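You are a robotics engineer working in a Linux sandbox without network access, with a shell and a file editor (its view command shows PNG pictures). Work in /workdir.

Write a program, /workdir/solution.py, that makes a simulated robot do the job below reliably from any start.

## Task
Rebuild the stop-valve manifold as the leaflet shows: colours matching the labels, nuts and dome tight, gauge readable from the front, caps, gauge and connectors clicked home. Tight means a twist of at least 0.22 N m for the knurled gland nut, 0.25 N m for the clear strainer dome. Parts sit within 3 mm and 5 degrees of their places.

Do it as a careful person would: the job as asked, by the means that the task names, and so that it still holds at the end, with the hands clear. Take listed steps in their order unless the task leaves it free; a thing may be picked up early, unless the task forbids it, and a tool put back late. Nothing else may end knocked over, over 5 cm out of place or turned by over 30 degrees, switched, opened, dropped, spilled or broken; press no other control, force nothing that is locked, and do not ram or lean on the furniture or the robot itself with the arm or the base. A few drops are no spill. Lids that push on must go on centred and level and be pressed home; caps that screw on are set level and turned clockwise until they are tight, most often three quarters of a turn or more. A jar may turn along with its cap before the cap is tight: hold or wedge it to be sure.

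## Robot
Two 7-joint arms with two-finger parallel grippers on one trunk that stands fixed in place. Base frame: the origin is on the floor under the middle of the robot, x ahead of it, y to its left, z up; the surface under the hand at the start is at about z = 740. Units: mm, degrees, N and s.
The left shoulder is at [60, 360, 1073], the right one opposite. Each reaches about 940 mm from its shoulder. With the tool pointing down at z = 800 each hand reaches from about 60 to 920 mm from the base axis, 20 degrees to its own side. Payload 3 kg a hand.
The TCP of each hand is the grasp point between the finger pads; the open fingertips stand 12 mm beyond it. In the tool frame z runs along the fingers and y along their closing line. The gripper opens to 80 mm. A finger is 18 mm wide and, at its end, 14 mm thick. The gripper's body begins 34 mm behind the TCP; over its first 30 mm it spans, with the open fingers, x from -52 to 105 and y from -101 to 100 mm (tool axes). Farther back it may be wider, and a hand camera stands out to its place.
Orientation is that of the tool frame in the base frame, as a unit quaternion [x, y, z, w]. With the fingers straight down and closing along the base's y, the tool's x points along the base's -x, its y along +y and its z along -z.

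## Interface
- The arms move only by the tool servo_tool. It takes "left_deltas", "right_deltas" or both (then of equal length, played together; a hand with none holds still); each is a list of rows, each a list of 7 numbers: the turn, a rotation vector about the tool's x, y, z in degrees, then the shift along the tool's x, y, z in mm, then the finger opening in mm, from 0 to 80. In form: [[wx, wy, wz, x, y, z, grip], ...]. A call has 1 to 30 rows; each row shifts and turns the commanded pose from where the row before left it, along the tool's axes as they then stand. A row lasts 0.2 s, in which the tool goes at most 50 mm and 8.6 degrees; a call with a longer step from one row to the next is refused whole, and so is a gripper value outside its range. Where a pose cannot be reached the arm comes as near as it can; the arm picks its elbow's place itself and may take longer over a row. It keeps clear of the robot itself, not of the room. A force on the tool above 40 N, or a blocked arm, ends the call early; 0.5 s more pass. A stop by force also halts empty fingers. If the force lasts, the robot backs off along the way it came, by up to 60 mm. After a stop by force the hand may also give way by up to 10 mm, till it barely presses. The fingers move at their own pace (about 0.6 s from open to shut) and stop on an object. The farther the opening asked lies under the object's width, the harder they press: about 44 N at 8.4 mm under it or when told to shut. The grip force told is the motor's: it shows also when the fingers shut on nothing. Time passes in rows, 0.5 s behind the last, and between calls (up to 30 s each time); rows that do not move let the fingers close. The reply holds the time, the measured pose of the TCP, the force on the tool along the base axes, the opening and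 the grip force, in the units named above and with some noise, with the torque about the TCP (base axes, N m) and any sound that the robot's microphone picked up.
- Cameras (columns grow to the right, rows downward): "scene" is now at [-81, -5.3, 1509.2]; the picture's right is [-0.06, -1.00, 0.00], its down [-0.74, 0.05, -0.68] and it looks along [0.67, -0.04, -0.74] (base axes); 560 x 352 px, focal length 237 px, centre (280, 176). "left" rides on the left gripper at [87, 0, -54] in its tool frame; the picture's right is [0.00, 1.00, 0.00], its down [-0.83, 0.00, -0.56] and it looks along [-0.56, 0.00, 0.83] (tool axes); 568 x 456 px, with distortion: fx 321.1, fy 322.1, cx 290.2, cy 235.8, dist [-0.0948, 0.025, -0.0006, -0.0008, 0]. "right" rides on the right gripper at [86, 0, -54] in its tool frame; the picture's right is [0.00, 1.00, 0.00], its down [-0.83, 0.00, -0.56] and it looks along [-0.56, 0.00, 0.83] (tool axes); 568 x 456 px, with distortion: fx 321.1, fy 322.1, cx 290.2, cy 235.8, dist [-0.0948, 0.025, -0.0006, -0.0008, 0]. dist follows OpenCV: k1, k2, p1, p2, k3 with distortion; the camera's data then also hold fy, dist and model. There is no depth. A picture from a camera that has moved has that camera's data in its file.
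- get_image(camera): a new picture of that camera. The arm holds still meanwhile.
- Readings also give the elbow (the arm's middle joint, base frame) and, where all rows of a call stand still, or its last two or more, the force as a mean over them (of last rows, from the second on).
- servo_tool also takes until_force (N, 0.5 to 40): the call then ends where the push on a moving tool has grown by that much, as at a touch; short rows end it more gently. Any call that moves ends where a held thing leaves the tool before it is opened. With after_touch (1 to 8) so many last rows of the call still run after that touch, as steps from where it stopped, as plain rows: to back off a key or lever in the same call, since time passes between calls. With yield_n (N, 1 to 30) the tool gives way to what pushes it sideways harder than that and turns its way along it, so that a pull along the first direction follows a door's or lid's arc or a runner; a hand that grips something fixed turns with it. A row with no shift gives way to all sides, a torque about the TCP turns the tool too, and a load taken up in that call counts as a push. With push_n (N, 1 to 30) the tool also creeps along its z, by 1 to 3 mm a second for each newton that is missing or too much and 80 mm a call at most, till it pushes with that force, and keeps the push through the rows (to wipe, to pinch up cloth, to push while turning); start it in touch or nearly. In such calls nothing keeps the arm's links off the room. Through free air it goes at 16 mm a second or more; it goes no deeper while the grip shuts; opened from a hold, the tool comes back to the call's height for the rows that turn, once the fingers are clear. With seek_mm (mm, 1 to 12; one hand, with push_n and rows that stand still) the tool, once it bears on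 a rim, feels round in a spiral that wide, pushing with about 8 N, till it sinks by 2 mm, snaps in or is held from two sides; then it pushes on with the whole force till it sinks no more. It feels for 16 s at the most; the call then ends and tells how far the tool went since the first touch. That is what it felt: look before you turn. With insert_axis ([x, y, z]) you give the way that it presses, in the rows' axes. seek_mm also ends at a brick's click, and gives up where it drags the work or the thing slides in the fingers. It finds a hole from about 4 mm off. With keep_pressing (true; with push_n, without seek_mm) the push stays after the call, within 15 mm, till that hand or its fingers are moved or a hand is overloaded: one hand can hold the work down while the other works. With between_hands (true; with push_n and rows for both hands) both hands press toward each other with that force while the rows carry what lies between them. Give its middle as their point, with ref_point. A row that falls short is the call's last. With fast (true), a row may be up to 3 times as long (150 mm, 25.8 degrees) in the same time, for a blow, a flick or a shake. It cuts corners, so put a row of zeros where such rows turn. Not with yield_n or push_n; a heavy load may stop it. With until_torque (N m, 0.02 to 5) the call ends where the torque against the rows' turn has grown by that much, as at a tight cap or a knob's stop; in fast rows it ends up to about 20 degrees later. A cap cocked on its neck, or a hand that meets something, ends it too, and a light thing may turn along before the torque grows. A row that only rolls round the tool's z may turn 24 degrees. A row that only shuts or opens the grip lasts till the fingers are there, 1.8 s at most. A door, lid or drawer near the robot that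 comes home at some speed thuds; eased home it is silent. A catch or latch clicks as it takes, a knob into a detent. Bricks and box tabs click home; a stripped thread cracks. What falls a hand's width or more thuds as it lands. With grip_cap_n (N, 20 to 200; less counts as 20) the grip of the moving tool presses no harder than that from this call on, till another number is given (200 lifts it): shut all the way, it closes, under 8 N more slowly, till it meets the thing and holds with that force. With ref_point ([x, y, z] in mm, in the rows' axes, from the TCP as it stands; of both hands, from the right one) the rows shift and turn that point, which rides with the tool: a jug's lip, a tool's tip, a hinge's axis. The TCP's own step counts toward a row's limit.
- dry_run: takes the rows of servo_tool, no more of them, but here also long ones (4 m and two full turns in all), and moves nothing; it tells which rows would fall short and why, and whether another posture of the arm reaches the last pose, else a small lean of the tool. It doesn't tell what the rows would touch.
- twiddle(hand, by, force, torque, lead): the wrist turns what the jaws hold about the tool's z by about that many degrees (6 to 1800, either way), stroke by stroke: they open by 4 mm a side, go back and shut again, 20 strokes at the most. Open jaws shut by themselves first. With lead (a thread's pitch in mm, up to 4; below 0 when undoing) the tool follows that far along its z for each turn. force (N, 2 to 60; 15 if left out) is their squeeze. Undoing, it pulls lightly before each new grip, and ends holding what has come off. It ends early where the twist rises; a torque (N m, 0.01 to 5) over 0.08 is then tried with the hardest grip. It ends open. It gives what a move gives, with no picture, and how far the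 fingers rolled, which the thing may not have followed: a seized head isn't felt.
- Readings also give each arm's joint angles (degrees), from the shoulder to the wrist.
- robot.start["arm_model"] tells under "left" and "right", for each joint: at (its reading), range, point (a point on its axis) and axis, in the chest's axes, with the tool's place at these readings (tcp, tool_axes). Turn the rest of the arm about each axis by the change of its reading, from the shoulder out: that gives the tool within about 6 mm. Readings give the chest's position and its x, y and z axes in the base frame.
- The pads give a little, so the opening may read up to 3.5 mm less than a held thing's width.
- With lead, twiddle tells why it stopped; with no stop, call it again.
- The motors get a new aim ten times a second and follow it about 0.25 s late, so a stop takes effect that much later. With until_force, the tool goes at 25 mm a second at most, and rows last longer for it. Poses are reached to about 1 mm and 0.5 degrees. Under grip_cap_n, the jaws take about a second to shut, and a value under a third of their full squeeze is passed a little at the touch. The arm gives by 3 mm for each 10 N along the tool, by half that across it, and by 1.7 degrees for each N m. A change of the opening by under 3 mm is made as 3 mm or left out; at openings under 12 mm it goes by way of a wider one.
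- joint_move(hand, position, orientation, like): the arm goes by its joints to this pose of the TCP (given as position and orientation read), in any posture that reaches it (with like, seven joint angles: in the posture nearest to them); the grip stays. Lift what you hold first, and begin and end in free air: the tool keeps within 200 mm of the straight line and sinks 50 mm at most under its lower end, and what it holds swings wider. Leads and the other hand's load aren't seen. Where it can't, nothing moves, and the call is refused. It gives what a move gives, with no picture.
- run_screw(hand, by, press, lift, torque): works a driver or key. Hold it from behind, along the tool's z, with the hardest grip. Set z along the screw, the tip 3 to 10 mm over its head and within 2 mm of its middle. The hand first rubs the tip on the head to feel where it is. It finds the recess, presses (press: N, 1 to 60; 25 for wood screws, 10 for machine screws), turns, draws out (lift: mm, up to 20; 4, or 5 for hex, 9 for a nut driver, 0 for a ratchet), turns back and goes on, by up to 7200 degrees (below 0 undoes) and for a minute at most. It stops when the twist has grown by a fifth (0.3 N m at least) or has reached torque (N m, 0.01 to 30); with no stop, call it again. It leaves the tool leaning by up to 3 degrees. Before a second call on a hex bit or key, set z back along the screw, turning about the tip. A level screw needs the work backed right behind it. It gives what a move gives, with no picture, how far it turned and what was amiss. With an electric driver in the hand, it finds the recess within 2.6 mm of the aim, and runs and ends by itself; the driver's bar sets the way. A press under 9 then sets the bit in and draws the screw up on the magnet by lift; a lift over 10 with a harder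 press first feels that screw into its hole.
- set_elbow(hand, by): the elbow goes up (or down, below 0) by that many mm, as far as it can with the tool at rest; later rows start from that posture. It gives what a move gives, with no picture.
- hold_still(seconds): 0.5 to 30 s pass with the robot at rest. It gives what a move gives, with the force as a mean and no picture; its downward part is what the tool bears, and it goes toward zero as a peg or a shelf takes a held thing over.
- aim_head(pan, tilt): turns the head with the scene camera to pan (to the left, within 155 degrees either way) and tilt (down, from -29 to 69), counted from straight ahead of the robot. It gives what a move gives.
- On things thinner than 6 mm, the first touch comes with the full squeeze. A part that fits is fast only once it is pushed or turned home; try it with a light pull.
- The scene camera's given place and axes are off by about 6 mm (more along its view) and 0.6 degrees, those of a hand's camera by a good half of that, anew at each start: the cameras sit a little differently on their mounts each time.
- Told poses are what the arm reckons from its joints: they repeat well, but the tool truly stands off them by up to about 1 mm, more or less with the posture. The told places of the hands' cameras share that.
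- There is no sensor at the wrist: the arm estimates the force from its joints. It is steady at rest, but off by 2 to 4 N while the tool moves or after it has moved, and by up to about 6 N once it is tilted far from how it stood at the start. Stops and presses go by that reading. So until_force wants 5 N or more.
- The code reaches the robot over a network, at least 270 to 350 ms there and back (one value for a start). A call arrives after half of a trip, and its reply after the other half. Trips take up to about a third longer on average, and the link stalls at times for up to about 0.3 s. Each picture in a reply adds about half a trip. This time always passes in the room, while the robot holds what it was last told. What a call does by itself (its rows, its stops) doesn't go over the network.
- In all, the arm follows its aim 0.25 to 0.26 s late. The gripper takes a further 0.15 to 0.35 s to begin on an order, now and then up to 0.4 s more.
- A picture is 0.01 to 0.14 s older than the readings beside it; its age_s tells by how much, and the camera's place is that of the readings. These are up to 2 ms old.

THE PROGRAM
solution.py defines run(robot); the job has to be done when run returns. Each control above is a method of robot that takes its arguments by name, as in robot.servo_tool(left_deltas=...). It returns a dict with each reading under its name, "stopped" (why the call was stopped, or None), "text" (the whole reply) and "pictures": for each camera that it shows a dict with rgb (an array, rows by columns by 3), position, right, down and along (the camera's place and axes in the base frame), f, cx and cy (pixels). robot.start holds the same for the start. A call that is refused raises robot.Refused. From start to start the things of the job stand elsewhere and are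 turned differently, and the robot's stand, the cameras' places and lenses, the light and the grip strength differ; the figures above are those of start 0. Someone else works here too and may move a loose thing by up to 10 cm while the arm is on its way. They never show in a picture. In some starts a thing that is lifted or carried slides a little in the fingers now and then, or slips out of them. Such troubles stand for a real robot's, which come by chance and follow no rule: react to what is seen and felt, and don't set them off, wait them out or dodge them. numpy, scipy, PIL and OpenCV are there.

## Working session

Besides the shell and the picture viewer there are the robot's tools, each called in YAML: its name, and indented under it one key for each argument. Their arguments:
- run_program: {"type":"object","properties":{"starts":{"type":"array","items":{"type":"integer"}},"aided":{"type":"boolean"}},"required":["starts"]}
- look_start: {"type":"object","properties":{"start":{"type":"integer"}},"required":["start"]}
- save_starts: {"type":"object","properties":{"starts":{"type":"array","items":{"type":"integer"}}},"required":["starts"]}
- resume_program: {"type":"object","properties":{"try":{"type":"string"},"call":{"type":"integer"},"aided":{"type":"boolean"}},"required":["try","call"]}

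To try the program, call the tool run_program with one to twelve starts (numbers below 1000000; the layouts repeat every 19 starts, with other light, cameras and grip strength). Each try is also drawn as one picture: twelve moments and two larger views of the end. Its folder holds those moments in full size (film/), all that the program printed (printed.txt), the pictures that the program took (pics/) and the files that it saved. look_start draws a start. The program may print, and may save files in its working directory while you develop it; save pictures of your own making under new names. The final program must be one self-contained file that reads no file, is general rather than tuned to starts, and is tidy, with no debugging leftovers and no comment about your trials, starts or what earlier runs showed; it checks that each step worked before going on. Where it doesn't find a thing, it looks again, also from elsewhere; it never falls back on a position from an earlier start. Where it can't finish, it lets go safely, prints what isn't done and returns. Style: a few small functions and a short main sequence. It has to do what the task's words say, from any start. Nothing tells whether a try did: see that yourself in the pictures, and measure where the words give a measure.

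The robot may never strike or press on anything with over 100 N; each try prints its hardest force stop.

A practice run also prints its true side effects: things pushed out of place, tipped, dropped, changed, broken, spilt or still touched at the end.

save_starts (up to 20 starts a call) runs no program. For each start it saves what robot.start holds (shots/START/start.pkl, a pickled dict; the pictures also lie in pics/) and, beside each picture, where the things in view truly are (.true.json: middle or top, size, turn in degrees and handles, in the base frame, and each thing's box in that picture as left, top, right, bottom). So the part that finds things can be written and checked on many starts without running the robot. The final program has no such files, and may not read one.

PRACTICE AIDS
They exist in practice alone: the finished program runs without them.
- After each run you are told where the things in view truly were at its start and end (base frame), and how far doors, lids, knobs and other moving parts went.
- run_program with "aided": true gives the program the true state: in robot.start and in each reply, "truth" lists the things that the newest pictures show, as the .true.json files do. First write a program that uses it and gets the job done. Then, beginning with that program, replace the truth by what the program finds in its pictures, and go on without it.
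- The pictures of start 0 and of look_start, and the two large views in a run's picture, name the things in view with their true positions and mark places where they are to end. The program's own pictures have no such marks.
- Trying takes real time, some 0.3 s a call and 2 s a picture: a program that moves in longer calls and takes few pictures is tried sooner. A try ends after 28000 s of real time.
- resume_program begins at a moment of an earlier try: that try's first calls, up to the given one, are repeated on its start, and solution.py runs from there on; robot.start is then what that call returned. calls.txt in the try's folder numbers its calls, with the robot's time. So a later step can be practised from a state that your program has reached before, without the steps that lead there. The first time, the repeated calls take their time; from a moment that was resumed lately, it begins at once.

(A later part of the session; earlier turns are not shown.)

```bash
cd /workdir && ls && wc -l src/*.py src_v1/*.py && cat build.py dev.sh exp.sh && cat src/a_head.py src/b_view.py
```

```text
__pycache__
a.txt
b.txt
ba.py
benches
build.py
c1.py
c2.py
c3.py
c4.py
c5.py
cols.pkl
crop.py
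data.py
deta.pkl
detb.pkl
dev.py
dev.sh
e1.py
e2.py
e3.py
e4.py
e5.py
e6.py
e7.py
exp.sh
exphead.py
fitdims.py
gal.py
h1.py
harness.py
hooks.py
k1.py
k10.py
k11.py
k2.py
k3.py
k4.py
k5.py
k6.py
k7.py
k8.py
k9.py
lib.py
m1.py
m2.py
m3.py
m4.py
means.pkl
mont.py
mounts.pkl
mounts2.pkl
pics
runs
shades.pkl
shots
sol.py
solution.py
src
src_v1
start0
t1.py
t2.py
t3.py
t4.py
t5.py
t6.py
tab.py
truths.pkl
    95 src/a_head.py
   162 src/b_view.py
   183 src/c_shapes.py
   102 src/d_match.py
    50 src/d_search.py
    82 src/e_room.py
   190 src/f_arm.py
    96 src/g_plan.py
   129 src/h_bench.py
   164 src/i_job.py
    96 src_v1/a_head.py
   164 src_v1/b_view.py
   173 src_v1/c_shapes.py
   101 src_v1/d_match.py
    48 src_v1/d_search.py
    82 src_v1/e_room.py
   158 src_v1/f_arm.py
    96 src_v1/g_plan.py
   129 src_v1/h_bench.py
   164 src_v1/i_job.py
  2464 total
import glob,sys
src=''.join(open(f).read() for f in sorted(glob.glob('/workdir/src/*.py')))
open('/workdir/sol.py','w').write(src.rstrip('\n')+'\n')
#!/bin/bash
cd /workdir; python3 build.py; python3 - <<'X'
h=open('harness.py').read().replace("exec(open('/workdir/hooks.py').read())\n",open('hooks.py').read())
open('solution.py','w').write(open('sol.py').read()+h)
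X
python3 -m py_compile solution.py && echo built
#!/bin/bash
# exp.sh file.py : solution.py = sol.py + experiment
cd /workdir; python3 build.py; cat sol.py exphead.py $1 > solution.py; python3 -m py_compile solution.py && echo built
"""Rebuilds the stop-valve manifold: finds the parts with the hand cameras and fits them in the leaflet's order."""
import itertools
from dataclasses import dataclass, field, replace
from functools import cache, cached_property, lru_cache

import cv2
import numpy as np
from numpy.linalg import norm
from scipy import ndimage
from scipy.optimize import least_squares
from scipy.spatial.transform import Rotation

TABLE = 740.0
UP = np.array([0.0, 0.0, 1.0])
MOUNT_PLACE = np.array([86.8, 0.0, -53.6])
MOUNT_TURN = Rotation.from_euler("xyz", [-34.27, 0, 90], degrees=True).as_matrix()
AREA = (260, 1100, -600, 600)
CELL = 2.0


def unit(v):
    return v / (norm(v, axis=-1, keepdims=True) + 1e-12)


def turn(vector):
    """The matrix of a rotation vector in degrees."""
    return Rotation.from_rotvec(vector, degrees=True).as_matrix()


def heading(vector):
    return np.degrees(np.arctan2(vector[1], vector[0]))


def wrap(angle, period=360):
    return (angle + period / 2) % period - period / 2


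def attitude(yaw, tilt):
    """The tool pointing down, tilted so that its camera sinks, then turned about the vertical."""
    (cy, ct), (sy, st) = np.cos(np.radians([yaw, tilt])), np.sin(np.radians([yaw, tilt]))
    return np.array([[-cy * ct, -sy, cy * st], [-sy * ct, cy, sy * st], [-st, 0, -ct]])


def sample(image, pixels):
    """Bilinear samples of an image at an array of pixel positions."""
    flat = pixels.reshape(-1, 2).astype(np.float32)
    flat = np.resize(flat, (-(-len(flat) // 512), 512, 2))
    values = cv2.remap(image, flat, None, cv2.INTER_LINEAR, borderMode=cv2.BORDER_REPLICATE)
    return values.reshape(-1, *image.shape[2:])[:pixels.size // 2].reshape(pixels.shape[:-1] + image.shape[2:])


def ground(area, cell, height):
    """The middles of a level grid's cells; rows run along x."""
    x, y = (np.arange(low + cell / 2, high, cell) for low, high in (area[:2], area[2:]))
    return np.stack(np.broadcast_arrays(x[:, None], y, height), -1)


def box(low, high, spacing):
    """Points on the faces of a box."""
    axes = [np.linspace(a, b, int(np.ceil(abs(b - a) / spacing)) + 1) for a, b in zip(low, high)]
    points = np.stack(np.meshgrid(*axes), -1).reshape(-1, 3)
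    return points[np.any((points == low) | (points == high), 1)]


@dataclass
class Pose:
    pos: np.ndarray
    rot: np.ndarray = field(default_factory=lambda: np.eye(3))

    @property
    def lean(self):
        return np.degrees(np.arccos(np.clip(self.rot[2, 2], -1, 1)))

    def apply(self, points):
        return self.pos + np.asarray(points, float) @ self.rot.T

    def local(self, points):
        return (points - self.pos) @ self.rot

    def outer(self, pose):
        """A pose given in this one's axes, in the base frame."""
        return Pose(self.apply(pose.pos), self.rot @ pose.rot)

    def inner(self, pose):
        """A pose given in the base frame, in this one's axes."""
        return Pose(self.local(pose.pos), self.rot.T @ pose.rot)

    def shifted(self, shift):
        return Pose(self.pos + shift, self.rot)

    def moved(self, step, pivot):
        """Turned by the rotation vector step[3:] about one of its own points, and shifted by step[:3]."""
        rot = turn(step[3:]) @ self.rot
        return Pose(self.apply(pivot) + step[:3] - rot @ pivot, rot)


# ---------------------------------------------------------------- cameras

def tones_of(balanced):
    """Brightness and two colour differences of a picture that is balanced against white paper."""
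    mix = np.float32([[0.25, 0.3, 0.15], [1, -1, 0], [0.4, 0.5, -0.9]])
    return cv2.GaussianBlur(cv2.transform(balanced, mix), (0, 0), 0.8)


def edges_of(tones, mask):
    """Edge strength, up to 1, along the doubled angle of the edge's normal."""
    across, down = (cv2.Sobel(tones, -1, *order, scale=1 / 8) for order in ((1, 0), (0, 1)))
    xx, yy, xy = (np.einsum("ijk,ijk->ij", a, b) for a, b in ((across, across), (down, down), (across, down)))
    gain = mask / (xx + yy + (0.004 + 0.025 * tones[..., 0]) ** 2)
    return cv2.merge([(xx - yy) * gain, 2 * xy * gain])


def shades_of(balanced):
    red, green, blue = cv2.split(cv2.GaussianBlur(balanced, (0, 0), 1.0) + 0.04)
    return np.log(cv2.merge([red / green, blue / green, (red + green + blue) / 3]))


def likeness(shades, colour):
    """How much shades look like a colour, from 0 to 1."""
    means, spreads = np.float32(COLOURS[colour]).reshape(2, 3)
    return np.exp(np.square(shades - means) @ (-0.5 / spreads ** 2))


class View:
    """A hand camera's picture with the tool's pose; the mount (shift, turn) corrects the camera's seat."""

    def __init__(self, picture, tool, gap, mount, white, hidden=()):
        self.picture, self.rgb, self.tool, self.gap = picture, picture["rgb"], tool, gap
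        self.white, self.hidden = white, hidden
        self.focal = np.array([picture["f"], picture["fy"]])
        self.centre = np.array([picture["cx"], picture["cy"]])
        self.dist = np.asarray(picture["dist"], float)
        self.seat(mount)

    def seat(self, mount):
        self.mount = mount
        self.pos = self.tool.apply(MOUNT_PLACE + mount[:3])
        self.rot = self.tool.rot @ MOUNT_TURN @ turn(mount[3:])

    def without(self, points):
        """The same view with what the points enclose masked out."""
        return View(self.picture, self.tool, self.gap, self.mount, self.white, [points])

    def project(self, points):
        local = (points - self.pos) @ self.rot
        flat = np.clip(local[..., :2] / np.maximum(local[..., 2:], 1.0), -3, 3)
        square = np.sum(flat * flat, -1, keepdims=True)
        k1, k2, p1, p2, _ = self.dist
        gain = 1 + k1 * square + k2 * square ** 2 + 2 * (flat @ [p2, p1])[..., None]
        return (flat * gain + square * [p2, p1]) * self.focal + self.centre

    def faces(self, points):
        return unit(points - self.pos) @ self.rot[:, 2] > 0.6

    def bearings(self, pixels):
        """Unit rays through pixels, in the camera's axes."""
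        flat = cv2.undistortPoints(((pixels - self.centre) / self.focal)[:, None], np.eye(3), self.dist)[:, 0]
        return unit(np.c_[flat, np.ones(len(flat))])

    @cached_property
    def tones(self):
        return tones_of(np.float32(self.rgb / self.white))

    @cached_property
    def edges(self):
        return edges_of(self.tones, self.mask)

    @cached_property
    def shades(self):
        return shades_of(np.float32(self.rgb / self.white))

    @cached_property
    def masked(self):
        return np.uint8(np.dstack([self.rgb * self.mask[..., None], 255 * self.mask]))

    @cached_property
    def mask(self):
        """Where the picture shows the room and not the fingers."""
        mask = np.zeros(self.rgb.shape[:2], np.float32)
        mask[3:-3, 3:-3] = 1
        sections = [(11, 0, 14), (-6, 0, 15), (-6, 8, 15), (-23, 15, 27), (-24, 13, 28), (-36, 13, 28)]
        fingers = [self.tool.apply([(x, side * (self.gap / 2 + y), z) for z, *span in pair for y in span for x in (-10, 10)])
                   for side in (1, -1) for pair in zip(sections, sections[1:])]
        for points in (*fingers, *self.hidden):
            cv2.fillConvexPoly(mask, cv2.convexHull(self.project(points).astype(np.int32)), 0)
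        return cv2.erode(mask, np.ones((5, 5)))


def match_views(views):
    """Feature matches between all pairs of views, as (view indices, view indices, rays, rays)."""
    sift = cv2.SIFT_create(1200, contrastThreshold=0.015, enable_precise_upscale=True)
    found = [sift.detectAndCompute(cv2.cvtColor(v.rgb, cv2.COLOR_RGB2GRAY), v.mask.astype(np.uint8))
             for v in views]
    rays = [v.bearings(np.array([p.pt for p in points])) for v, (points, _) in zip(views, found)]
    matches = []
    for i, j in itertools.combinations(range(len(views)), 2):
        good = [a for a, b in cv2.BFMatcher().knnMatch(found[i][1], found[j][1], k=2) if a.distance < 0.7 * b.distance]
        matches += [(i, j, rays[i][m.queryIdx], rays[j][m.trainIdx]) for m in good[:80] if len(good) > 12]
    return [np.array(column) for column in zip(*matches)]


def pad_shift(views, mount):
    """The camera's shift on its mount, from the edges of the open finger pads in the mean picture."""
    view = views[0]
    grey = cv2.GaussianBlur(np.sqrt(np.mean([v.rgb for v in views], (0, 3)), dtype=np.float32), (0, 0), 0.7)
    lines = [((9, 49.3, -3.5), (9, 49.3, 8), (0, 1, 0)), ((6, 48.55, -5.5), (-7, 48.55, -5.5), (0, 1, 0)),
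             ((-9, 48, -5.44), (-9, 43, -5.44), (0, 0, -1)), ((9, 43, 9.27), (9, 48, 9.27), (0, 0, 1))]
    lines = np.concatenate([lines, np.multiply(lines, [1, -1, 1])]) @ view.tool.rot.T
    ends = view.tool.pos + lines[:, :2]

    def pixels(shift):
        view.seat(np.r_[shift, mount[3:]])
        return view.project(np.linspace(ends[:, 0], ends[:, 1], 8))

    shift = np.zeros(3)
    for reach in (32, 14, 6, 3):
        spots = pixels(shift)
        normal = unit(spots[-1] - spots[0])[:, ::-1] * [1, -1]
        normal *= np.sign(np.sum(normal * (view.project(ends[:, 0] + lines[:, 2]) - spots[0]), 1, keepdims=True))
        steps = np.arange(-reach, reach + 0.1, 0.25)
        profile = sample(grey, spots[:, :, None] + normal[:, None] * steps[:, None]).mean(0)
        rise = np.gradient(profile, axis=1)
        weight = np.maximum(rise - 0.6 * rise.max(1, keepdims=True), 1e-9)
        goal = spots + normal * (weight @ steps / weight.sum(1))[:, None]
        shift = least_squares(lambda s: np.sum((pixels(s) - goal) * normal, -1).ravel(), shift, loss="soft_l1").x
    return shift


def calibrate(views):
    """The mount of the camera that took the views: its turn from their parallax, its shift from the fingers."""
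    first, second, rays, other_rays = match_views(views)

    def misses(mount):
        for view in views:
            view.seat(mount)
        pos, rot = np.array([v.pos for v in views]), np.array([v.rot for v in views])
        a, b = np.einsum("nij,nj->ni", rot[first], rays), np.einsum("nij,nj->ni", rot[second], other_rays)
        base = unit(pos[second] - pos[first])
        spread = np.hypot(norm(np.cross(base, a), axis=1), norm(np.cross(base, b), axis=1))
        return views[0].focal[0] * np.sum(np.cross(a, b) * base, 1) / spread

    mount = np.zeros(6)
    for scale in (2.0, 0.3):
        mount[:3] = pad_shift(views, mount)
        mount[3:] = least_squares(lambda t: misses(np.r_[mount[:3], t]), mount[3:], loss="cauchy", f_scale=scale).x
    mount[:3] = pad_shift(views, mount)
    for view in views:
        view.seat(mount)
    return mount


def paper_white(views):
    """The colour of the bright, plain things in the views."""
    pixels = np.concatenate([view.rgb[::4, ::4][view.mask[::4, ::4] > 0] for view in views])
    low, high = np.percentile(pixels.min(1), [90, 98])
    return pixels[(pixels.min(1) >= low) & (pixels.min(1) <= high)].mean(0)
```

```bash
cd /workdir && cat src/c_shapes.py src/d_match.py
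```

```text
# ---------------------------------------------------------------- shapes

# colour: log(red/green), log(blue/green), log brightness against white paper; then their spreads
COLOURS = {
    "red": (1.02, -0.1, -1.15, 0.28, 0.14, 0.6), "blue": (-0.35, 0.59, -1.05, 0.16, 0.14, 0.6),
    "green": (-0.6, -0.52, -1.25, 0.2, 0.15, 0.6), "orange": (0.72, -0.68, -1.0, 0.1, 0.14, 0.5),
    "brass": (0.23, -0.82, -0.82, 0.1, 0.22, 0.6), "black": (0.04, 0.0, -1.47, 0.08, 0.08, 0.32),
    "steel": (0.05, -0.03, -0.95, 0.1, 0.12, 0.55), "white": (0.0, 0.0, -0.35, 0.06, 0.07, 0.45),
    "clear": (-0.2, 0.15, -0.68, 0.1, 0.08, 0.5), "sheen": (-0.2, 0.15, -0.55, 0.08, 0.07, 0.5),
    "dark": (0.1, -0.1, -2.1, 0.3, 0.3, 0.55),
}


@dataclass(frozen=True)
class Ring:
    """A tube about an upright axis through (x, y). A body is a tuple of them; those not drawn only hide others."""
    bottom: float
    top: float
    outer: float
    inner: float
    colour: str
    x: float = 0.0
    y: float = 0.0
    lobes: float = 0.0
    drawn: bool = True

    def at(self, angles, radius, z):
        if radius == self.outer:
            radius = radius - self.lobes * np.cos(8 * angles)
        return np.stack(np.broadcast_arrays(self.x + radius * np.cos(angles), self.y + radius * np.sin(angles), z), -1)

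    def holds(self, points):
        x, y = points[..., 0] - self.x, points[..., 1] - self.y
        radius = np.hypot(x, y)
        outer = self.outer - self.lobes * np.cos(8 * np.arctan2(y, x)) if self.lobes else self.outer
        return ((radius < outer - 0.1) & (radius >= self.inner * 1.01)
                & (points[..., 2] > self.bottom + 0.05) & (points[..., 2] < self.top - 0.05))


def in_sight(body, points, eye):
    """Which points of a body the eye sees past the body itself."""
    path = points[:, None] + unit(eye - points)[:, None] * np.geomspace(0.8, 90, 30)[:, None]
    return ~np.any([ring.holds(path).any(1) for ring in body], 0)


def outline(body, eye):
    """Points and directions of the edges at which the eye sees past a body's rings, in the body's axes."""
    points, tangents = [], []
    for ring in (ring for ring in body if ring.drawn):
        spots, ways = [], []
        for radius, z in itertools.product({ring.outer, ring.inner} - {0}, (ring.bottom, ring.top)):
            angles = np.linspace(0, 2 * np.pi, 8 * int(2 + radius / 4), endpoint=False)
            spots.append(ring.at(angles, radius, z))
            ways.append(ring.at(angles + 0.02, radius, z) - ring.at(angles - 0.02, radius, z))
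        towards = eye[:2] - (ring.x, ring.y)
        if norm(towards) > 2 * ring.outer:
            for side in (1, -1):
                angle = np.arctan2(towards[1], towards[0]) + side * np.arccos(ring.outer / norm(towards))
                spots.append(ring.at(angle, ring.outer, np.arange(ring.bottom + 1.5, ring.top - 1, 2.5)))
                ways.append(np.tile(UP, (len(spots[-1]), 1)))
        spots, ways = np.concatenate(spots), np.concatenate(ways)
        beyond = spots + 1.2 * unit(spots - eye)
        crease = np.any([other.holds(beyond) for other in body if other.colour == ring.colour], 0)
        points.append(spots[~crease])
        tangents.append(ways[~crease])
    points, tangents = np.concatenate(points), unit(np.concatenate(tangents))
    seen = in_sight(body, points, eye)
    return points[seen], tangents[seen]


def skin(body, eye):
    """For each colour of a body, points well within the faces that the eye sees."""
    patches = {}
    angles = np.arange(12) * np.pi / 6
    for ring in (ring for ring in body if ring.drawn):
        radii = (ring.outer + ring.inner) / 2, max(ring.outer - 2, (ring.outer + ring.inner) / 2)
        points = [ring.at(angles, radius - 0.01, z) for radius in radii for z in (ring.bottom, ring.top)]
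        facing = [np.full(12, abs(unit(eye)[2]) > 0.3)] * 4
        for z in np.arange(ring.bottom + 4, ring.top - 2, 6):
            points.append(ring.at(angles, ring.outer, z))
            facing.append(np.c_[np.cos(angles), np.sin(angles)] @ unit(eye)[:2] > 0.35)
        points = np.concatenate(points)[np.concatenate(facing)]
        patches.setdefault(ring.colour, []).append(points[in_sight(body, points, eye)])
    return {colour: np.concatenate(points) for colour, points in patches.items() if sum(map(len, points))}


@cache
def shell(body, spacing):
    """Points all over the outside of a body."""
    points = []
    for ring in body:
        angles = np.linspace(0, 2 * np.pi, int(7 * ring.outer / spacing) + 4)
        points += [ring.at(angles, ring.outer, z) for z in np.arange(ring.bottom, ring.top, spacing)]
        points += [ring.at(angles, radius, z) for radius in np.arange(ring.outer, ring.inner, -spacing)
                   for z in (ring.bottom, ring.top)]
    return np.concatenate(points)


# ---------------------------------------------------------------- the parts and the manifold

@dataclass(frozen=True)
class Kind:
    """A kind of part. Heights count from its foot, that of the seat from the table."""
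    name: str
    body: tuple
    grips: tuple            # height of the pads' middle, and the part's width there
    seat: float             # where its foot ends up
    travel: float = 0.0     # the last stretch, over which it is screwed or pressed home
    screws: bool = False
    push: float = 0.0       # the force that presses it home
    period: float = 0.0     # the turn after which it looks the same, if it is not round
    wall: float = 0.0       # the radius at which it is taken, if by its wall
    reversible: bool = False

    @property
    def height(self):
        return self.body[-1].top

    @property
    def middle(self):
        return np.array([0, 0, self.height / 2])

    @property
    def tall(self):
        return self.height > 40


def cartridge(colour):
    body = (Ring(0.8, 20.3, 9.8, 0, colour), Ring(20.3, 35, 6.8, 0, colour), Ring(35, 45.6, 4.9, 0, "brass"),
            Ring(45.6, 53.6, 3.4, 0, "brass"))
    return Kind(f"{colour} cartridge", body, ((33, 14), (46, 10)), 46)


def cap(colour):
    body = Ring(0.6, 9, 9.3, 3.8, colour), Ring(9, 12.9, 9.3, 0, colour)
    return Kind(f"{colour} cap", body, ((12, 19),), 92.5, travel=2, push=22)


NUT = Kind("gland nut", (Ring(0.8, 12, 18.5, 14.5, "brass"), Ring(12, 14.8, 18.5, 7.3, "brass")),
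           ((13, 38),), 55, travel=5, screws=True)
WHEEL = Kind("handwheel", (Ring(1.5, 10.7, 21, 4.9, "black", lobes=0.7),), ((11, 44),), 80, period=45, reversible=True)
SEAL = Kind("sealing ring", (Ring(0.1, 7.9, 25.9, 19.7, "orange"),), ((12.5, 7),), 46,
            travel=15, push=8, wall=22.8, reversible=True)
STRAINER = Kind("strainer", (Ring(0, 0.2, 9.7, 0, "dark"), Ring(1, 55, 12.7, 0, "steel"), Ring(55.8, 56, 9.7, 0, "dark")),
                ((45, 26),), 46, reversible=True)
DOME = Kind("dome", (Ring(0.8, 16.1, 25.6, 23.6, "clear"), Ring(16.2, 16.5, 25.7, 23.6, "sheen"),
                     Ring(1, 49.5, 23.4, 0, "dark", drawn=False), Ring(50, 50.3, 19.6, 0, "sheen"),
                     Ring(16.6, 53, 23.7, 23.5, "clear")), ((40, 47.5), (29, 47.5)), 54, travel=6, screws=True)
GAUGE = Kind("gauge", (Ring(0.5, 14, 6, 0, "brass"), Ring(14, 24, 8.5, 0, "brass"), Ring(24, 41.6, 19.7, 0, "steel"),
                       Ring(41.6, 42.4, 18.1, 0, "white")), ((36, 40), (42, 40)), 32, travel=5, push=28, period=360)
CONNECTOR = Kind("connector", (Ring(0.5, 14.7, 7.4, 2.7, "white"), Ring(14.7, 26.9, 11.4, 2.7, "white"),
                               Ring(26.9, 48.8, 5.5, 2.7, "white")), ((41, 12),), 24, travel=9.5, push=28)

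# The manifold's axes start on the table under its first valve: x away from the labels, y toward the strainer.
VALVES = [(0, y) for y in (0, -66, -132)]
OUTLETS = [(-58, y) for _, y in VALVES]
BOWL, SOCKET = (0, 130), (0, 63)
PORTS = (*(Ring(46, 65, 14.2, 10.4, "brass", *port) for port in VALVES),
         *(Ring(14, 37, 12.5, 8, "brass", *port) for port in OUTLETS),
         Ring(46, 65, 19.2, 13.7, "brass", *BOWL), Ring(34, 45.5, 14, 6.5, "brass", *SOCKET))
PLATE = (-97, -175, 0), (38, 175, 8)
CASTING = np.concatenate([box(*PLATE, 1.4), box((-18, -154, 8), (18, 160, 46), 1.4), box((-11, 160, 8), (11, 178, 40), 1.4),
                          *(box((x, y - 9, 8), (0, y + 9, 30), 1.4) for x, y in OUTLETS),
                          shell((Ring(8, 46, 28, 0, "brass", *BOWL),), 1.4)])


def leaflet(colours):
    """The parts and their ports in the leaflet's order, given the colours of the three labels."""
    return [*zip(map(cartridge, colours), VALVES), *((NUT, port) for port in VALVES),
            *((WHEEL, port) for port in VALVES), *zip(map(cap, colours), VALVES),
            (SEAL, BOWL), (STRAINER, BOWL), (DOME, BOWL), (GAUGE, SOCKET), *((CONNECTOR, port) for port in OUTLETS)]


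def seated(kind, port):
    """A part's body on its seat, in the manifold's axes."""
    return tuple(replace(ring, bottom=ring.bottom + kind.seat, top=ring.top + kind.seat, x=port[0], y=port[1])
                 for ring in kind.body)


def hiding(body):
    return tuple(replace(ring, drawn=False) for ring in body)


# ---------------------------------------------------------------- finding things in pictures

def edge_pixels(view, body, pose):
    """The body's outline in a view: its points in the body's axes, their pixels and their normals there."""
    points, tangents = outline(body, pose.local(view.pos))
    pixels = view.project(pose.apply(points))
    return points, pixels, unit(view.project(pose.apply(points + 0.1 * tangents)) - pixels)[:, ::-1] * [1, -1]


def rate(views, body, pose, shifts=np.zeros((1, 3))):
    """How well, up to 1, the views' edges and colours agree with the body at each shift of its pose."""
    edges, colours = [], {}
    for view in views:
        points, pixels, normals = edge_pixels(view, body, pose)
        middle = pose.apply(points.mean(0))
        slides = (view.project(middle + shifts) - view.project(middle))[:, None]
        doubled = np.c_[normals[:, 0] ** 2 - normals[:, 1] ** 2, 2 * normals.prod(1)]
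        edges.append([np.sum(sample(view.edges, pixels + slides) * doubled, -1), sample(view.mask, pixels + slides)])
        for colour, spots in skin(body, pose.local(view.pos)).items():
            spots = view.project(pose.apply(spots)) + slides
            seen = sample(view.mask, spots)
            colours.setdefault(colour, []).append([likeness(sample(view.shades, spots), colour) * seen, seen])

    def mean(samples, prior):
        values, weights = np.concatenate(samples, -1).sum(-1)
        return np.maximum(values + prior, 0) / (weights + 10)

    return mean(edges, 0) * np.prod([mean(samples, 3) for samples in colours.values()], 0) ** (0.5 / len(colours))


def edge_offsets(view, pixels, normals, reach):
    """How far along each normal the nearest strong edge lies, and how much that is worth."""
    steps = np.arange(-reach - 1, reach + 1.01, 0.25)
    profile = sample(view.tones, pixels[:, None] + normals[:, None] * steps[:, None])
    rise = norm(profile[:, 4:] - profile[:, :-4], axis=-1)
    peak = np.argmax(rise * np.exp(-0.5 * (steps[2:-2] / reach) ** 2), 1)
    rise = rise * (np.abs(np.arange(rise.shape[1]) - peak[:, None]) <= 5)
    strength = rise.max(1)
    mass = np.maximum(rise - 0.7 * strength[:, None], 1e-9)
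    worth = strength ** 2 / (strength ** 2 + 0.03 ** 2) * (sample(view.mask, pixels) > 0.99)
    return mass @ steps[2:-2] / mass.sum(1), worth


def refine(views, body, pose, ways, reaches):
    """Lays the body's outline on the views' edges. Ways are rows of shift and turn, as large as is likely."""
    pivot, spent = shell(body, 6).mean(0), np.zeros(len(ways))
    for reach in reaches:
        slopes, measures = [], []
        for view in views:
            points, pixels, normals = edge_pixels(view, body, pose)
            measures.append(edge_offsets(view, pixels, normals, reach))
            slopes.append([np.sum((view.project(pose.moved(0.01 * way, pivot).apply(points)) - pixels) * normals, 1)
                           for way in ways])
        slopes, (offsets, worth) = 100 * np.hstack(slopes), np.hstack(measures)
        step = np.zeros(len(ways))
        for scale in np.geomspace(reach, 0.6, 5):
            weighted = slopes * worth / (1 + ((offsets - step @ slopes) / scale) ** 2)
            step = np.linalg.solve(weighted @ slopes.T + 2 * np.eye(len(step)), weighted @ offsets - 2 * spent)
        pose, spent = pose.moved(step @ ways, pivot), spent + step
    return pose


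def freedoms(shifts, turns=(0, 0, 0)):
    ways = np.diag([*shifts, *turns]).astype(float)
    return ways[ways.any(1)]


def settle(views, body, pose, ways, span=4.5, reaches=(3, 2, 1.5)):
    """The best pose of the body within a span of the given one, and its rating."""
    shifts = ground((-span, span, -span, span), 1.0, 0).reshape(-1, 3)
    pose = refine(views, body, pose.shifted(shifts[rate(views, body, pose, shifts).argmax()]), ways, reaches)
    return pose, rate(views, body, pose)[0]


def best_views(views, point, count=6):
    around = point + ground((-30, 30, -30, 30), 20, 0)
    return sorted(views, key=lambda view: -sample(view.mask, view.project(around)).mean() ** 3
                  * view.faces(point) / norm(view.pos - point))[:count]


def read_dial(views, pose):
    """The gauge's pose, turned about its axis so that its x points to the top of the dial."""
    angles = np.radians(np.arange(360))
    spots = pose.apply([GAUGE.body[-1].at(angles, radius, GAUGE.height) for radius in np.arange(3, 14.1, 0.5)])
    darkness = 0
    for view in views:
        pixels = view.project(spots)
        grey = sample(view.tones[..., 0], pixels)
        dark = np.clip(1 - grey / ndimage.maximum_filter1d(grey, 41, mode="wrap"), 0, 0.3) * sample(view.mask, pixels)
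        darkness = darkness + np.sqrt(dark).mean(0)
    needle = np.argmax(ndimage.gaussian_filter1d(darkness, 2, mode="wrap"))
    return Pose(pose.pos, pose.rot @ turn([0, 0, needle - 135]))


def read_labels(views, manifold):
    """The colours of the three labels, from the first valve on."""
    def match(colour, valve):
        spots = manifold.apply(ground((-90, -78, valve[1] - 20, valve[1] + 20), 2, 8))
        return sum(likeness(sample(view.shades, view.project(spots)), colour).mean()
                   for view in best_views(views, spots[0, 0]))
    return max(itertools.permutations(("red", "blue", "green")), key=lambda colours: sum(map(match, colours, VALVES)))
```

```bash
cd /workdir && cat src/d_search.py src/e_room.py src/f_arm.py
```

```text
class Focus:
    """Many views laid over each other on level planes: each plane shows sharply what lies at its height."""
    LAYER = 4.0

    def __init__(self, views, area=AREA):
        self.views, self.area, self.planes = views, area, {}

    def plane(self, layer):
        """The edges and shades of a plane."""
        if layer not in self.planes:
            coarse = ground(self.area, 5 * CELL, TABLE + layer * self.LAYER)
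            total = 1e-6
            for view in self.views:
                weight = np.clip(unit(view.pos - coarse)[..., 2:], 0, 1) ** 6 * view.faces(coarse)[..., None]
                fine = cv2.resize(np.float32(np.dstack([view.project(coarse), weight])), None, fx=5, fy=5)
                seen = cv2.remap(view.masked, fine[..., :2].copy(), None, cv2.INTER_LINEAR)
                total = total + seen * fine[..., 2:] / np.float32([*view.white, 255])
            balanced = total[..., :3] / total[..., 3:]
            self.planes[layer] = edges_of(tones_of(balanced), total[..., 3] > 0.01), shades_of(balanced)
        return self.planes[layer]

    def gather(self, points, maps):
        """The mean, for each cell as the origin, of what maps(layer, index) holds at the points."""
        cells = np.round((points - TABLE * UP) / (-CELL, -CELL, self.LAYER)).astype(int)
        return sum(np.roll(maps(layer, i), (x, y), (0, 1)) for i, (x, y, layer) in enumerate(cells)) / len(cells)

    def scores(self, body, pose, colour_map):
        """How well the body, seen from above, fits when its pose is shifted to each cell."""
        eye = pose.local(pose.pos + 1e4 * UP)
        points, tangents = outline(body, eye)
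        x, y, _ = (tangents @ pose.rot.T).T
        doubled = np.float32([x * x - y * y, -2 * x * y]).T
        edges = self.gather(pose.apply(points), lambda layer, i: cv2.transform(self.plane(layer)[0], doubled[i:i + 1]))
        colours = [self.gather(pose.apply(spots), lambda layer, _: colour_map(layer, colour))
                   for colour, spots in skin(body, eye).items()]
        return np.maximum(edges, 0) * np.prod(colours, 0) ** (0.5 / len(colours))

    def proposals(self, body, poses, count):
        """The likeliest places of a body, each in the best of the poses (which stand over the origin)."""
        colour_map = lru_cache(40)(lambda layer, colour: likeness(self.plane(layer)[1], colour))
        best = choice = 0
        for index, pose in enumerate(poses):
            scores = self.scores(body, pose, colour_map)
            best, choice = np.maximum(best, scores), np.where(scores > best, index, choice)
        peaks = np.argwhere(best == cv2.dilate(best, np.ones((11, 11))))
        peaks = peaks[np.argsort(-best[tuple(peaks.T)])[:count]]
        cells = ground(self.area, CELL, 0)
        return [poses[choice[i, j]].shifted(cells[i, j]) for i, j in peaks]


# ---------------------------------------------------------------- room to move

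def cells_of(points, cell=CELL):
    """The indices of the points in a map of the area."""
    counts = np.subtract(AREA[1::2], AREA[::2]) // cell
    return tuple(np.clip((points[..., :2] - AREA[::2]) // cell, 0, counts - 1).astype(int).T)


def disc(radius):
    return cv2.getStructuringElement(cv2.MORPH_ELLIPSE, (2 * int(np.ceil(radius / CELL)) + 1,) * 2)


def stereo_points(first, second):
    """What two views taken side by side both see, matched in their pictures of the table's plane."""
    a, b = sorted((first, second), key=lambda view: view.pos[1])
    step = 1.5
    grid = ground((a.pos[0] - 10, a.pos[0] + 900, a.pos[1] - 700, a.pos[1] + 520), step, TABLE)
    pixels = a.project(grid), b.project(grid)
    matcher = cv2.StereoSGBM_create(-8, 112, 5, P1=600, P2=3600, disp12MaxDiff=1, uniquenessRatio=8,
                                    speckleWindowSize=80, speckleRange=1, mode=cv2.STEREO_SGBM_MODE_SGBM_3WAY)
    shift = matcher.compute(sample(a.rgb, pixels[0]), sample(b.rgb, pixels[1])) / 16
    columns = np.clip(np.arange(shift.shape[1]) - np.round(shift).astype(int), 0, shift.shape[1] - 1)
    good = (shift > -8) & (sample(a.mask, pixels[0]) * np.take_along_axis(sample(b.mask, pixels[1]), columns, 1) > 0.99)
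    share = shift[good] * step / (shift[good] * step + b.pos[1] - a.pos[1])
    return grid[good] + share[:, None] * (a.pos - grid[good])


def relief(views):
    """The height of everything in the area; zero where it was not seen."""
    maps = []
    for first, second in zip(views, views[1:]):
        if abs(first.pos[0] - second.pos[0]) < 10 and 40 < abs(first.pos[1] - second.pos[1]) < 100:
            points = stereo_points(first, second)
            maps.append(np.zeros(ground(AREA, 2 * CELL, 0).shape[:2], np.float32))
            np.maximum.at(maps[-1], cells_of(points, 2 * CELL), points[:, 2])
    maps = np.sort(maps, 0)[::-1]
    heights = np.take_along_axis(maps, np.maximum(1, ((maps > 0).sum(0) - 1) // 2)[None], 0)[0]
    return cv2.resize(cv2.medianBlur(heights, 3), None, fx=2, fy=2, interpolation=cv2.INTER_NEAREST)


def painted(clouds):
    """The height map of clouds of points."""
    heights = np.zeros(ground(AREA, CELL, 0).shape[:2], np.float32)
    for points in clouds:
        np.maximum.at(heights, cells_of(points), points[:, 2])
    return heights


@cache
def hand_points(opening):
    """Points on the gripper and its camera, in the tool's axes."""
    finger = np.concatenate([box((-9, 0, -5.5), (9, 14, 11.5), 4), box((-9, 8, -14), (9, 20, -7), 4),
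                             box((-9, 14, -34), (9, 26, -17), 4)]) + (0, opening / 2, 0)
    return np.concatenate([finger, finger * (1, -1, 1), box((-21, -102, -115), (21, 102, -34), 7),
                           box((-52, -14, -82), (-27, 14, -45), 7), box((74, -14, -83), (110, 14, -50), 7),
                           box((21, -14, -115), (95, 14, -70), 9)])


class Space:
    """Tells how near points come to the measured things and to the scenery, whose heights tend to read high."""
    COSTS = {14: 0, 8: 0.5, 4: 1.5, 2: 4}

    def __init__(self, things, scenery):
        self.heights, self.things = np.maximum(things, scenery), cv2.dilate(things, disc(2)) + 2
        self.maps = {margin: cv2.dilate(self.heights, disc(margin)) + margin for margin in self.COSTS}

    def crowding(self, points):
        """Zero with room to spare, more with less, infinite in touch."""
        cells, heights = cells_of(points), points[:, 2]
        if np.any(heights < np.maximum(self.things[cells], TABLE + 1.5)):
            return np.inf
        for margin, cost in self.COSTS.items():
            depth = np.max(self.maps[margin][cells] - heights)
            if depth < 0:
                return cost
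        return 8 + depth if depth < 20 else np.inf

    def shortfall(self, points):
        """How far the points have to rise to have room to spare."""
        return np.max(np.maximum(self.maps[14][cells_of(points)], TABLE + 14) - points[:, 2])


# ---------------------------------------------------------------- arms
# A station is a pose of the tool: x, y, z, yaw and tilt. Its yaw is not wrapped, so the wrist stays in its range.

class Trouble(Exception):
    """A step did not work."""


def tool_at(station):
    return Pose(station[:3], attitude(*station[3:]))


def raised(station, rise):
    return station + (0, 0, rise, 0, 0)


def between(start, goal, stride):
    count = int(max(norm((goal - start)[:3]) / stride, norm((goal - start)[3:]) / 7.5)) + 1
    return np.linspace(start, goal, count + 1)[1:]


class Arm:
    STILL = [0] * 6
    BALL = np.array([(0, 0, -1), *(attitude(yaw, tilt)[:, 2] for tilt in (40, 75) for yaw in range(0, 360, 40))])

    def __init__(self, robot, hand):
        self.robot, self.hand, self.side = robot, hand, 1 if hand == "left" else -1
        self.shoulder = np.array([60, 360 * self.side, 1073])
        self.rest = np.array([380.0, 540 * self.side, 1060, 0, 0])
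        self.opening, self.mount, self.white, self.clicked = 80.0, np.zeros(6), None, False
        self.load = self.held = None
        self.read(robot.start)

    def read(self, reply):
        self.tool = Pose(np.array(reply[f"{self.hand}_position"], float),
                         Rotation.from_quat(reply[f"{self.hand}_orientation"]).as_matrix())
        self.gap, self.joints = reply[f"{self.hand}_finger_gap"], reply[f"{self.hand}_joint angles"]
        middle = self.middle_yaw(self.tool.pos)
        self.station = np.r_[self.tool.pos, middle + wrap(heading(self.tool.rot[:, 1]) - 90 - middle),
                             heading(-self.tool.rot[2, ::-2])]
        if self.load:
            self.load.pose = self.tool.outer(self.held)
            if "left the tool" in (reply["stopped"] or "") or self.gap < 2:
                self.load = None
                raise Trouble("it slipped out of the fingers")

    def call(self, control, **options):
        try:
            reply = getattr(self.robot, control)(**options)
        except self.robot.Refused as refusal:
            raise Trouble(f"{control} was refused: {refusal}")
        self.clicked |= any(line.startswith("heard") and ("snap" in line or "click" in line)
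                            for line in reply["text"].splitlines())
        return reply

    def servo(self, rows, **options):
        """Plays rows of turn and shift; returns why it stopped short, if it did."""
        reply = self.call("servo_tool", **{f"{self.hand}_deltas": [[*map(float, row), self.opening] for row in rows]},
                          **options)
        self.read(reply)
        return reply["stopped"]

    def follow(self, stations, **options):
        tools = [self.tool, *map(tool_at, stations)]
        steps = [before.inner(after) for before, after in zip(tools, tools[1:])]
        rows = [[*Rotation.from_matrix(step.rot).as_rotvec(degrees=True), *step.pos] for step in steps]
        return self.servo(rows + [self.STILL], **options)

    def go(self, goal, stride=45.0, within=2.0, **options):
        """Goes straight to a station; returns why it stopped short, if it did."""
        for _ in range(3 + len(between(self.station, goal, stride)) // 29):
            stopped = self.follow(between(self.station, goal, stride)[:29], **options)
            if stopped or norm((self.station - goal) * (1, 1, 1, 1.5, 1.5)) < within:
                return stopped
        return "out of reach"

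    def move(self, goal, stride=45.0, within=2.0, **options):
        stopped = self.go(goal, stride, within, **options)
        if stopped:
            raise Trouble(f"the {self.hand} arm stopped: {stopped}")

    def sink(self, station, force):
        """Goes down slowly, to a little under a station, till it pushes with a force."""
        goal = raised(station, -3 - 0.35 * force)
        self.follow(between(self.station, goal, max(1.4, norm(self.station - goal) / 28)), until_force=force)

    def grip(self, opening):
        if opening != self.opening:
            self.opening, self.load = float(opening), None
            self.servo([self.STILL])

    def withdraw(self):
        """Lets go of what the fingers hold, and rises."""
        if self.opening == 0 and self.gap > 2:
            self.grip(self.gap + 10)
        self.go(raised(self.station, 55), 20, within=12)

    def look(self):
        picture = self.call("get_image", camera=self.hand)["pictures"][self.hand]
        return View(picture, self.tool, self.gap, self.mount, self.white)

    @property
    def twisted(self):
        """Whether the elbow has wandered far from its place on top."""
        return abs(self.joints[2]) > 55

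    def untwist(self):
        self.read(self.call("joint_move", hand=self.hand, position=self.rest[:3].tolist(), orientation=[0, 1, 0, 0],
                            like=[0, 0, 0, 120, 0, 60, 0]))

    def middle_yaw(self, point):
        return heading(point[:3] - self.shoulder) - 45 * self.side

    def yaws(self, point, first=0.0, period=15):
        """The yaws, a period apart, that the wrist can take at a point."""
        middle = self.middle_yaw(point)
        yaws = middle + wrap(np.arange(first, first + 359, period) - middle)
        return yaws[np.abs(yaws - middle) < 152]

    def limb(self, tool):
        """The last joint, the wrist and the way from there to the elbow, with the elbow on top."""
        along = tool.rot[:, 2]
        last = tool.pos - 207 * along
        out = last - self.shoulder
        wrist = last - 88 * unit(out - along * (out @ along))
        span, back = norm(self.shoulder - wrist), unit(self.shoulder - wrist)
        bend = np.arccos(min(1, (392 ** 2 + span ** 2 - 326 ** 2) / (2 * 392 * span)))
        return last, wrist, np.cos(bend) * back + np.sin(bend) * unit(UP - back * back[2])

    def slack(self, station):
        """How many millimetres or degrees the arm is from the ends of its reach and the wrist's ranges."""
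        tool = tool_at(station)
        _, wrist, forearm = self.limb(tool)
        span = norm(wrist - self.shoulder)
        x, y, z = unit(forearm + 0.21 * UP) @ tool.rot
        nominal = self.middle_yaw(station) - station[3]
        roll = nominal + wrap(heading((x, y)) - 45 * self.side - nominal)
        return min(719 - span, span - 230, 280 + self.side * station[1], 154 - abs(roll), heading((-z, np.hypot(x, y))) - 15)

    def points(self, station, opening):
        """Points on the hand and on the underside of the wrist and the forearm."""
        tool = tool_at(station)
        last, wrist, forearm = self.limb(tool)
        across = unit(np.array([forearm[1], -forearm[0], 0]))
        balls = [(tool.apply((0, 0, -z)), 46) for z in (130, 160, 185)] + [((last + wrist) / 2, 54), (last, 54)]
        balls += [(wrist + side * across + far * forearm, 54) for side in (-50, 0, 50) for far in (0, 50, 100, 150)]
        return np.concatenate([tool.apply(hand_points(opening)), *(centre + radius * self.BALL for centre, radius in balls)])

    def strain(self, station, opening, space):
        """What a station costs: little when it is upright, well within reach and clear of things."""
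        slack = min(self.slack(station), self.slack(raised(station, 60)))
        if slack < 1:
            return np.inf
        twist = wrap(station[3] - heading(station[:3] - self.shoulder))
        return space.crowding(self.points(station, opening)) + abs(station[4]) / 12 + 12 / (slack + 2) + abs(twist) / 150

    def route(self, goal):
        """Stations that lead to the goal; a strained arm draws in and rights the hand before it turns it."""
        if min(map(self.slack, between(self.station, goal, 30))) > min(20, self.slack(self.station), self.slack(goal)) - 1:
            return np.array([self.station, goal])
        drawn = [end * (1, 1, 1, 1, 0) for end in (self.station, goal)]
        for end in drawn:
            reach = (end[:3] - self.shoulder)[:2]
            end[:2] = self.shoulder[:2] + unit(reach) * min(norm(reach), 590)
        return np.array([self.station, *drawn, goal])

    def travel(self, goal, space):
        """Rises, crosses clear of everything, and comes down on the goal."""
        route = self.route(goal)
        load = self.held.apply(shell(self.load.kind.body, 6)) if self.load else np.zeros((0, 3))
        stations = [route[0], *np.concatenate([between(a, b, 12) for a, b in zip(route, route[1:])])]
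        route[:, 2] = np.maximum(route[:, 2], max(
            station[2] + space.shortfall(np.concatenate([self.points(station, round(self.gap)), tool_at(station).apply(load)]))
            for station in stations))
        for station in (*route, goal):
            if norm(station - self.station) > 3:
                self.move(station, 25 if self.load else 45, within=8)

    def viewpoints(self, point, space):
        """Stations, spread round a point, from which the camera looks down on it."""
        stations = []
        for yaw in self.middle_yaw(point) + np.array([-130, -65, 0, 65, 130]):
            for slope in (15, 28, 42):
                rot = attitude(yaw, slope - 34)
                station = np.r_[point - rot @ (MOUNT_PLACE + 250 * MOUNT_TURN[:, 2]), yaw, slope - 34]
                if self.slack(station) > 8 and space.crowding(self.points(station, 80)) == 0:
                    stations.append(station)
                    break
        return stations if self.station[3] < self.middle_yaw(point) else stations[::-1]
```

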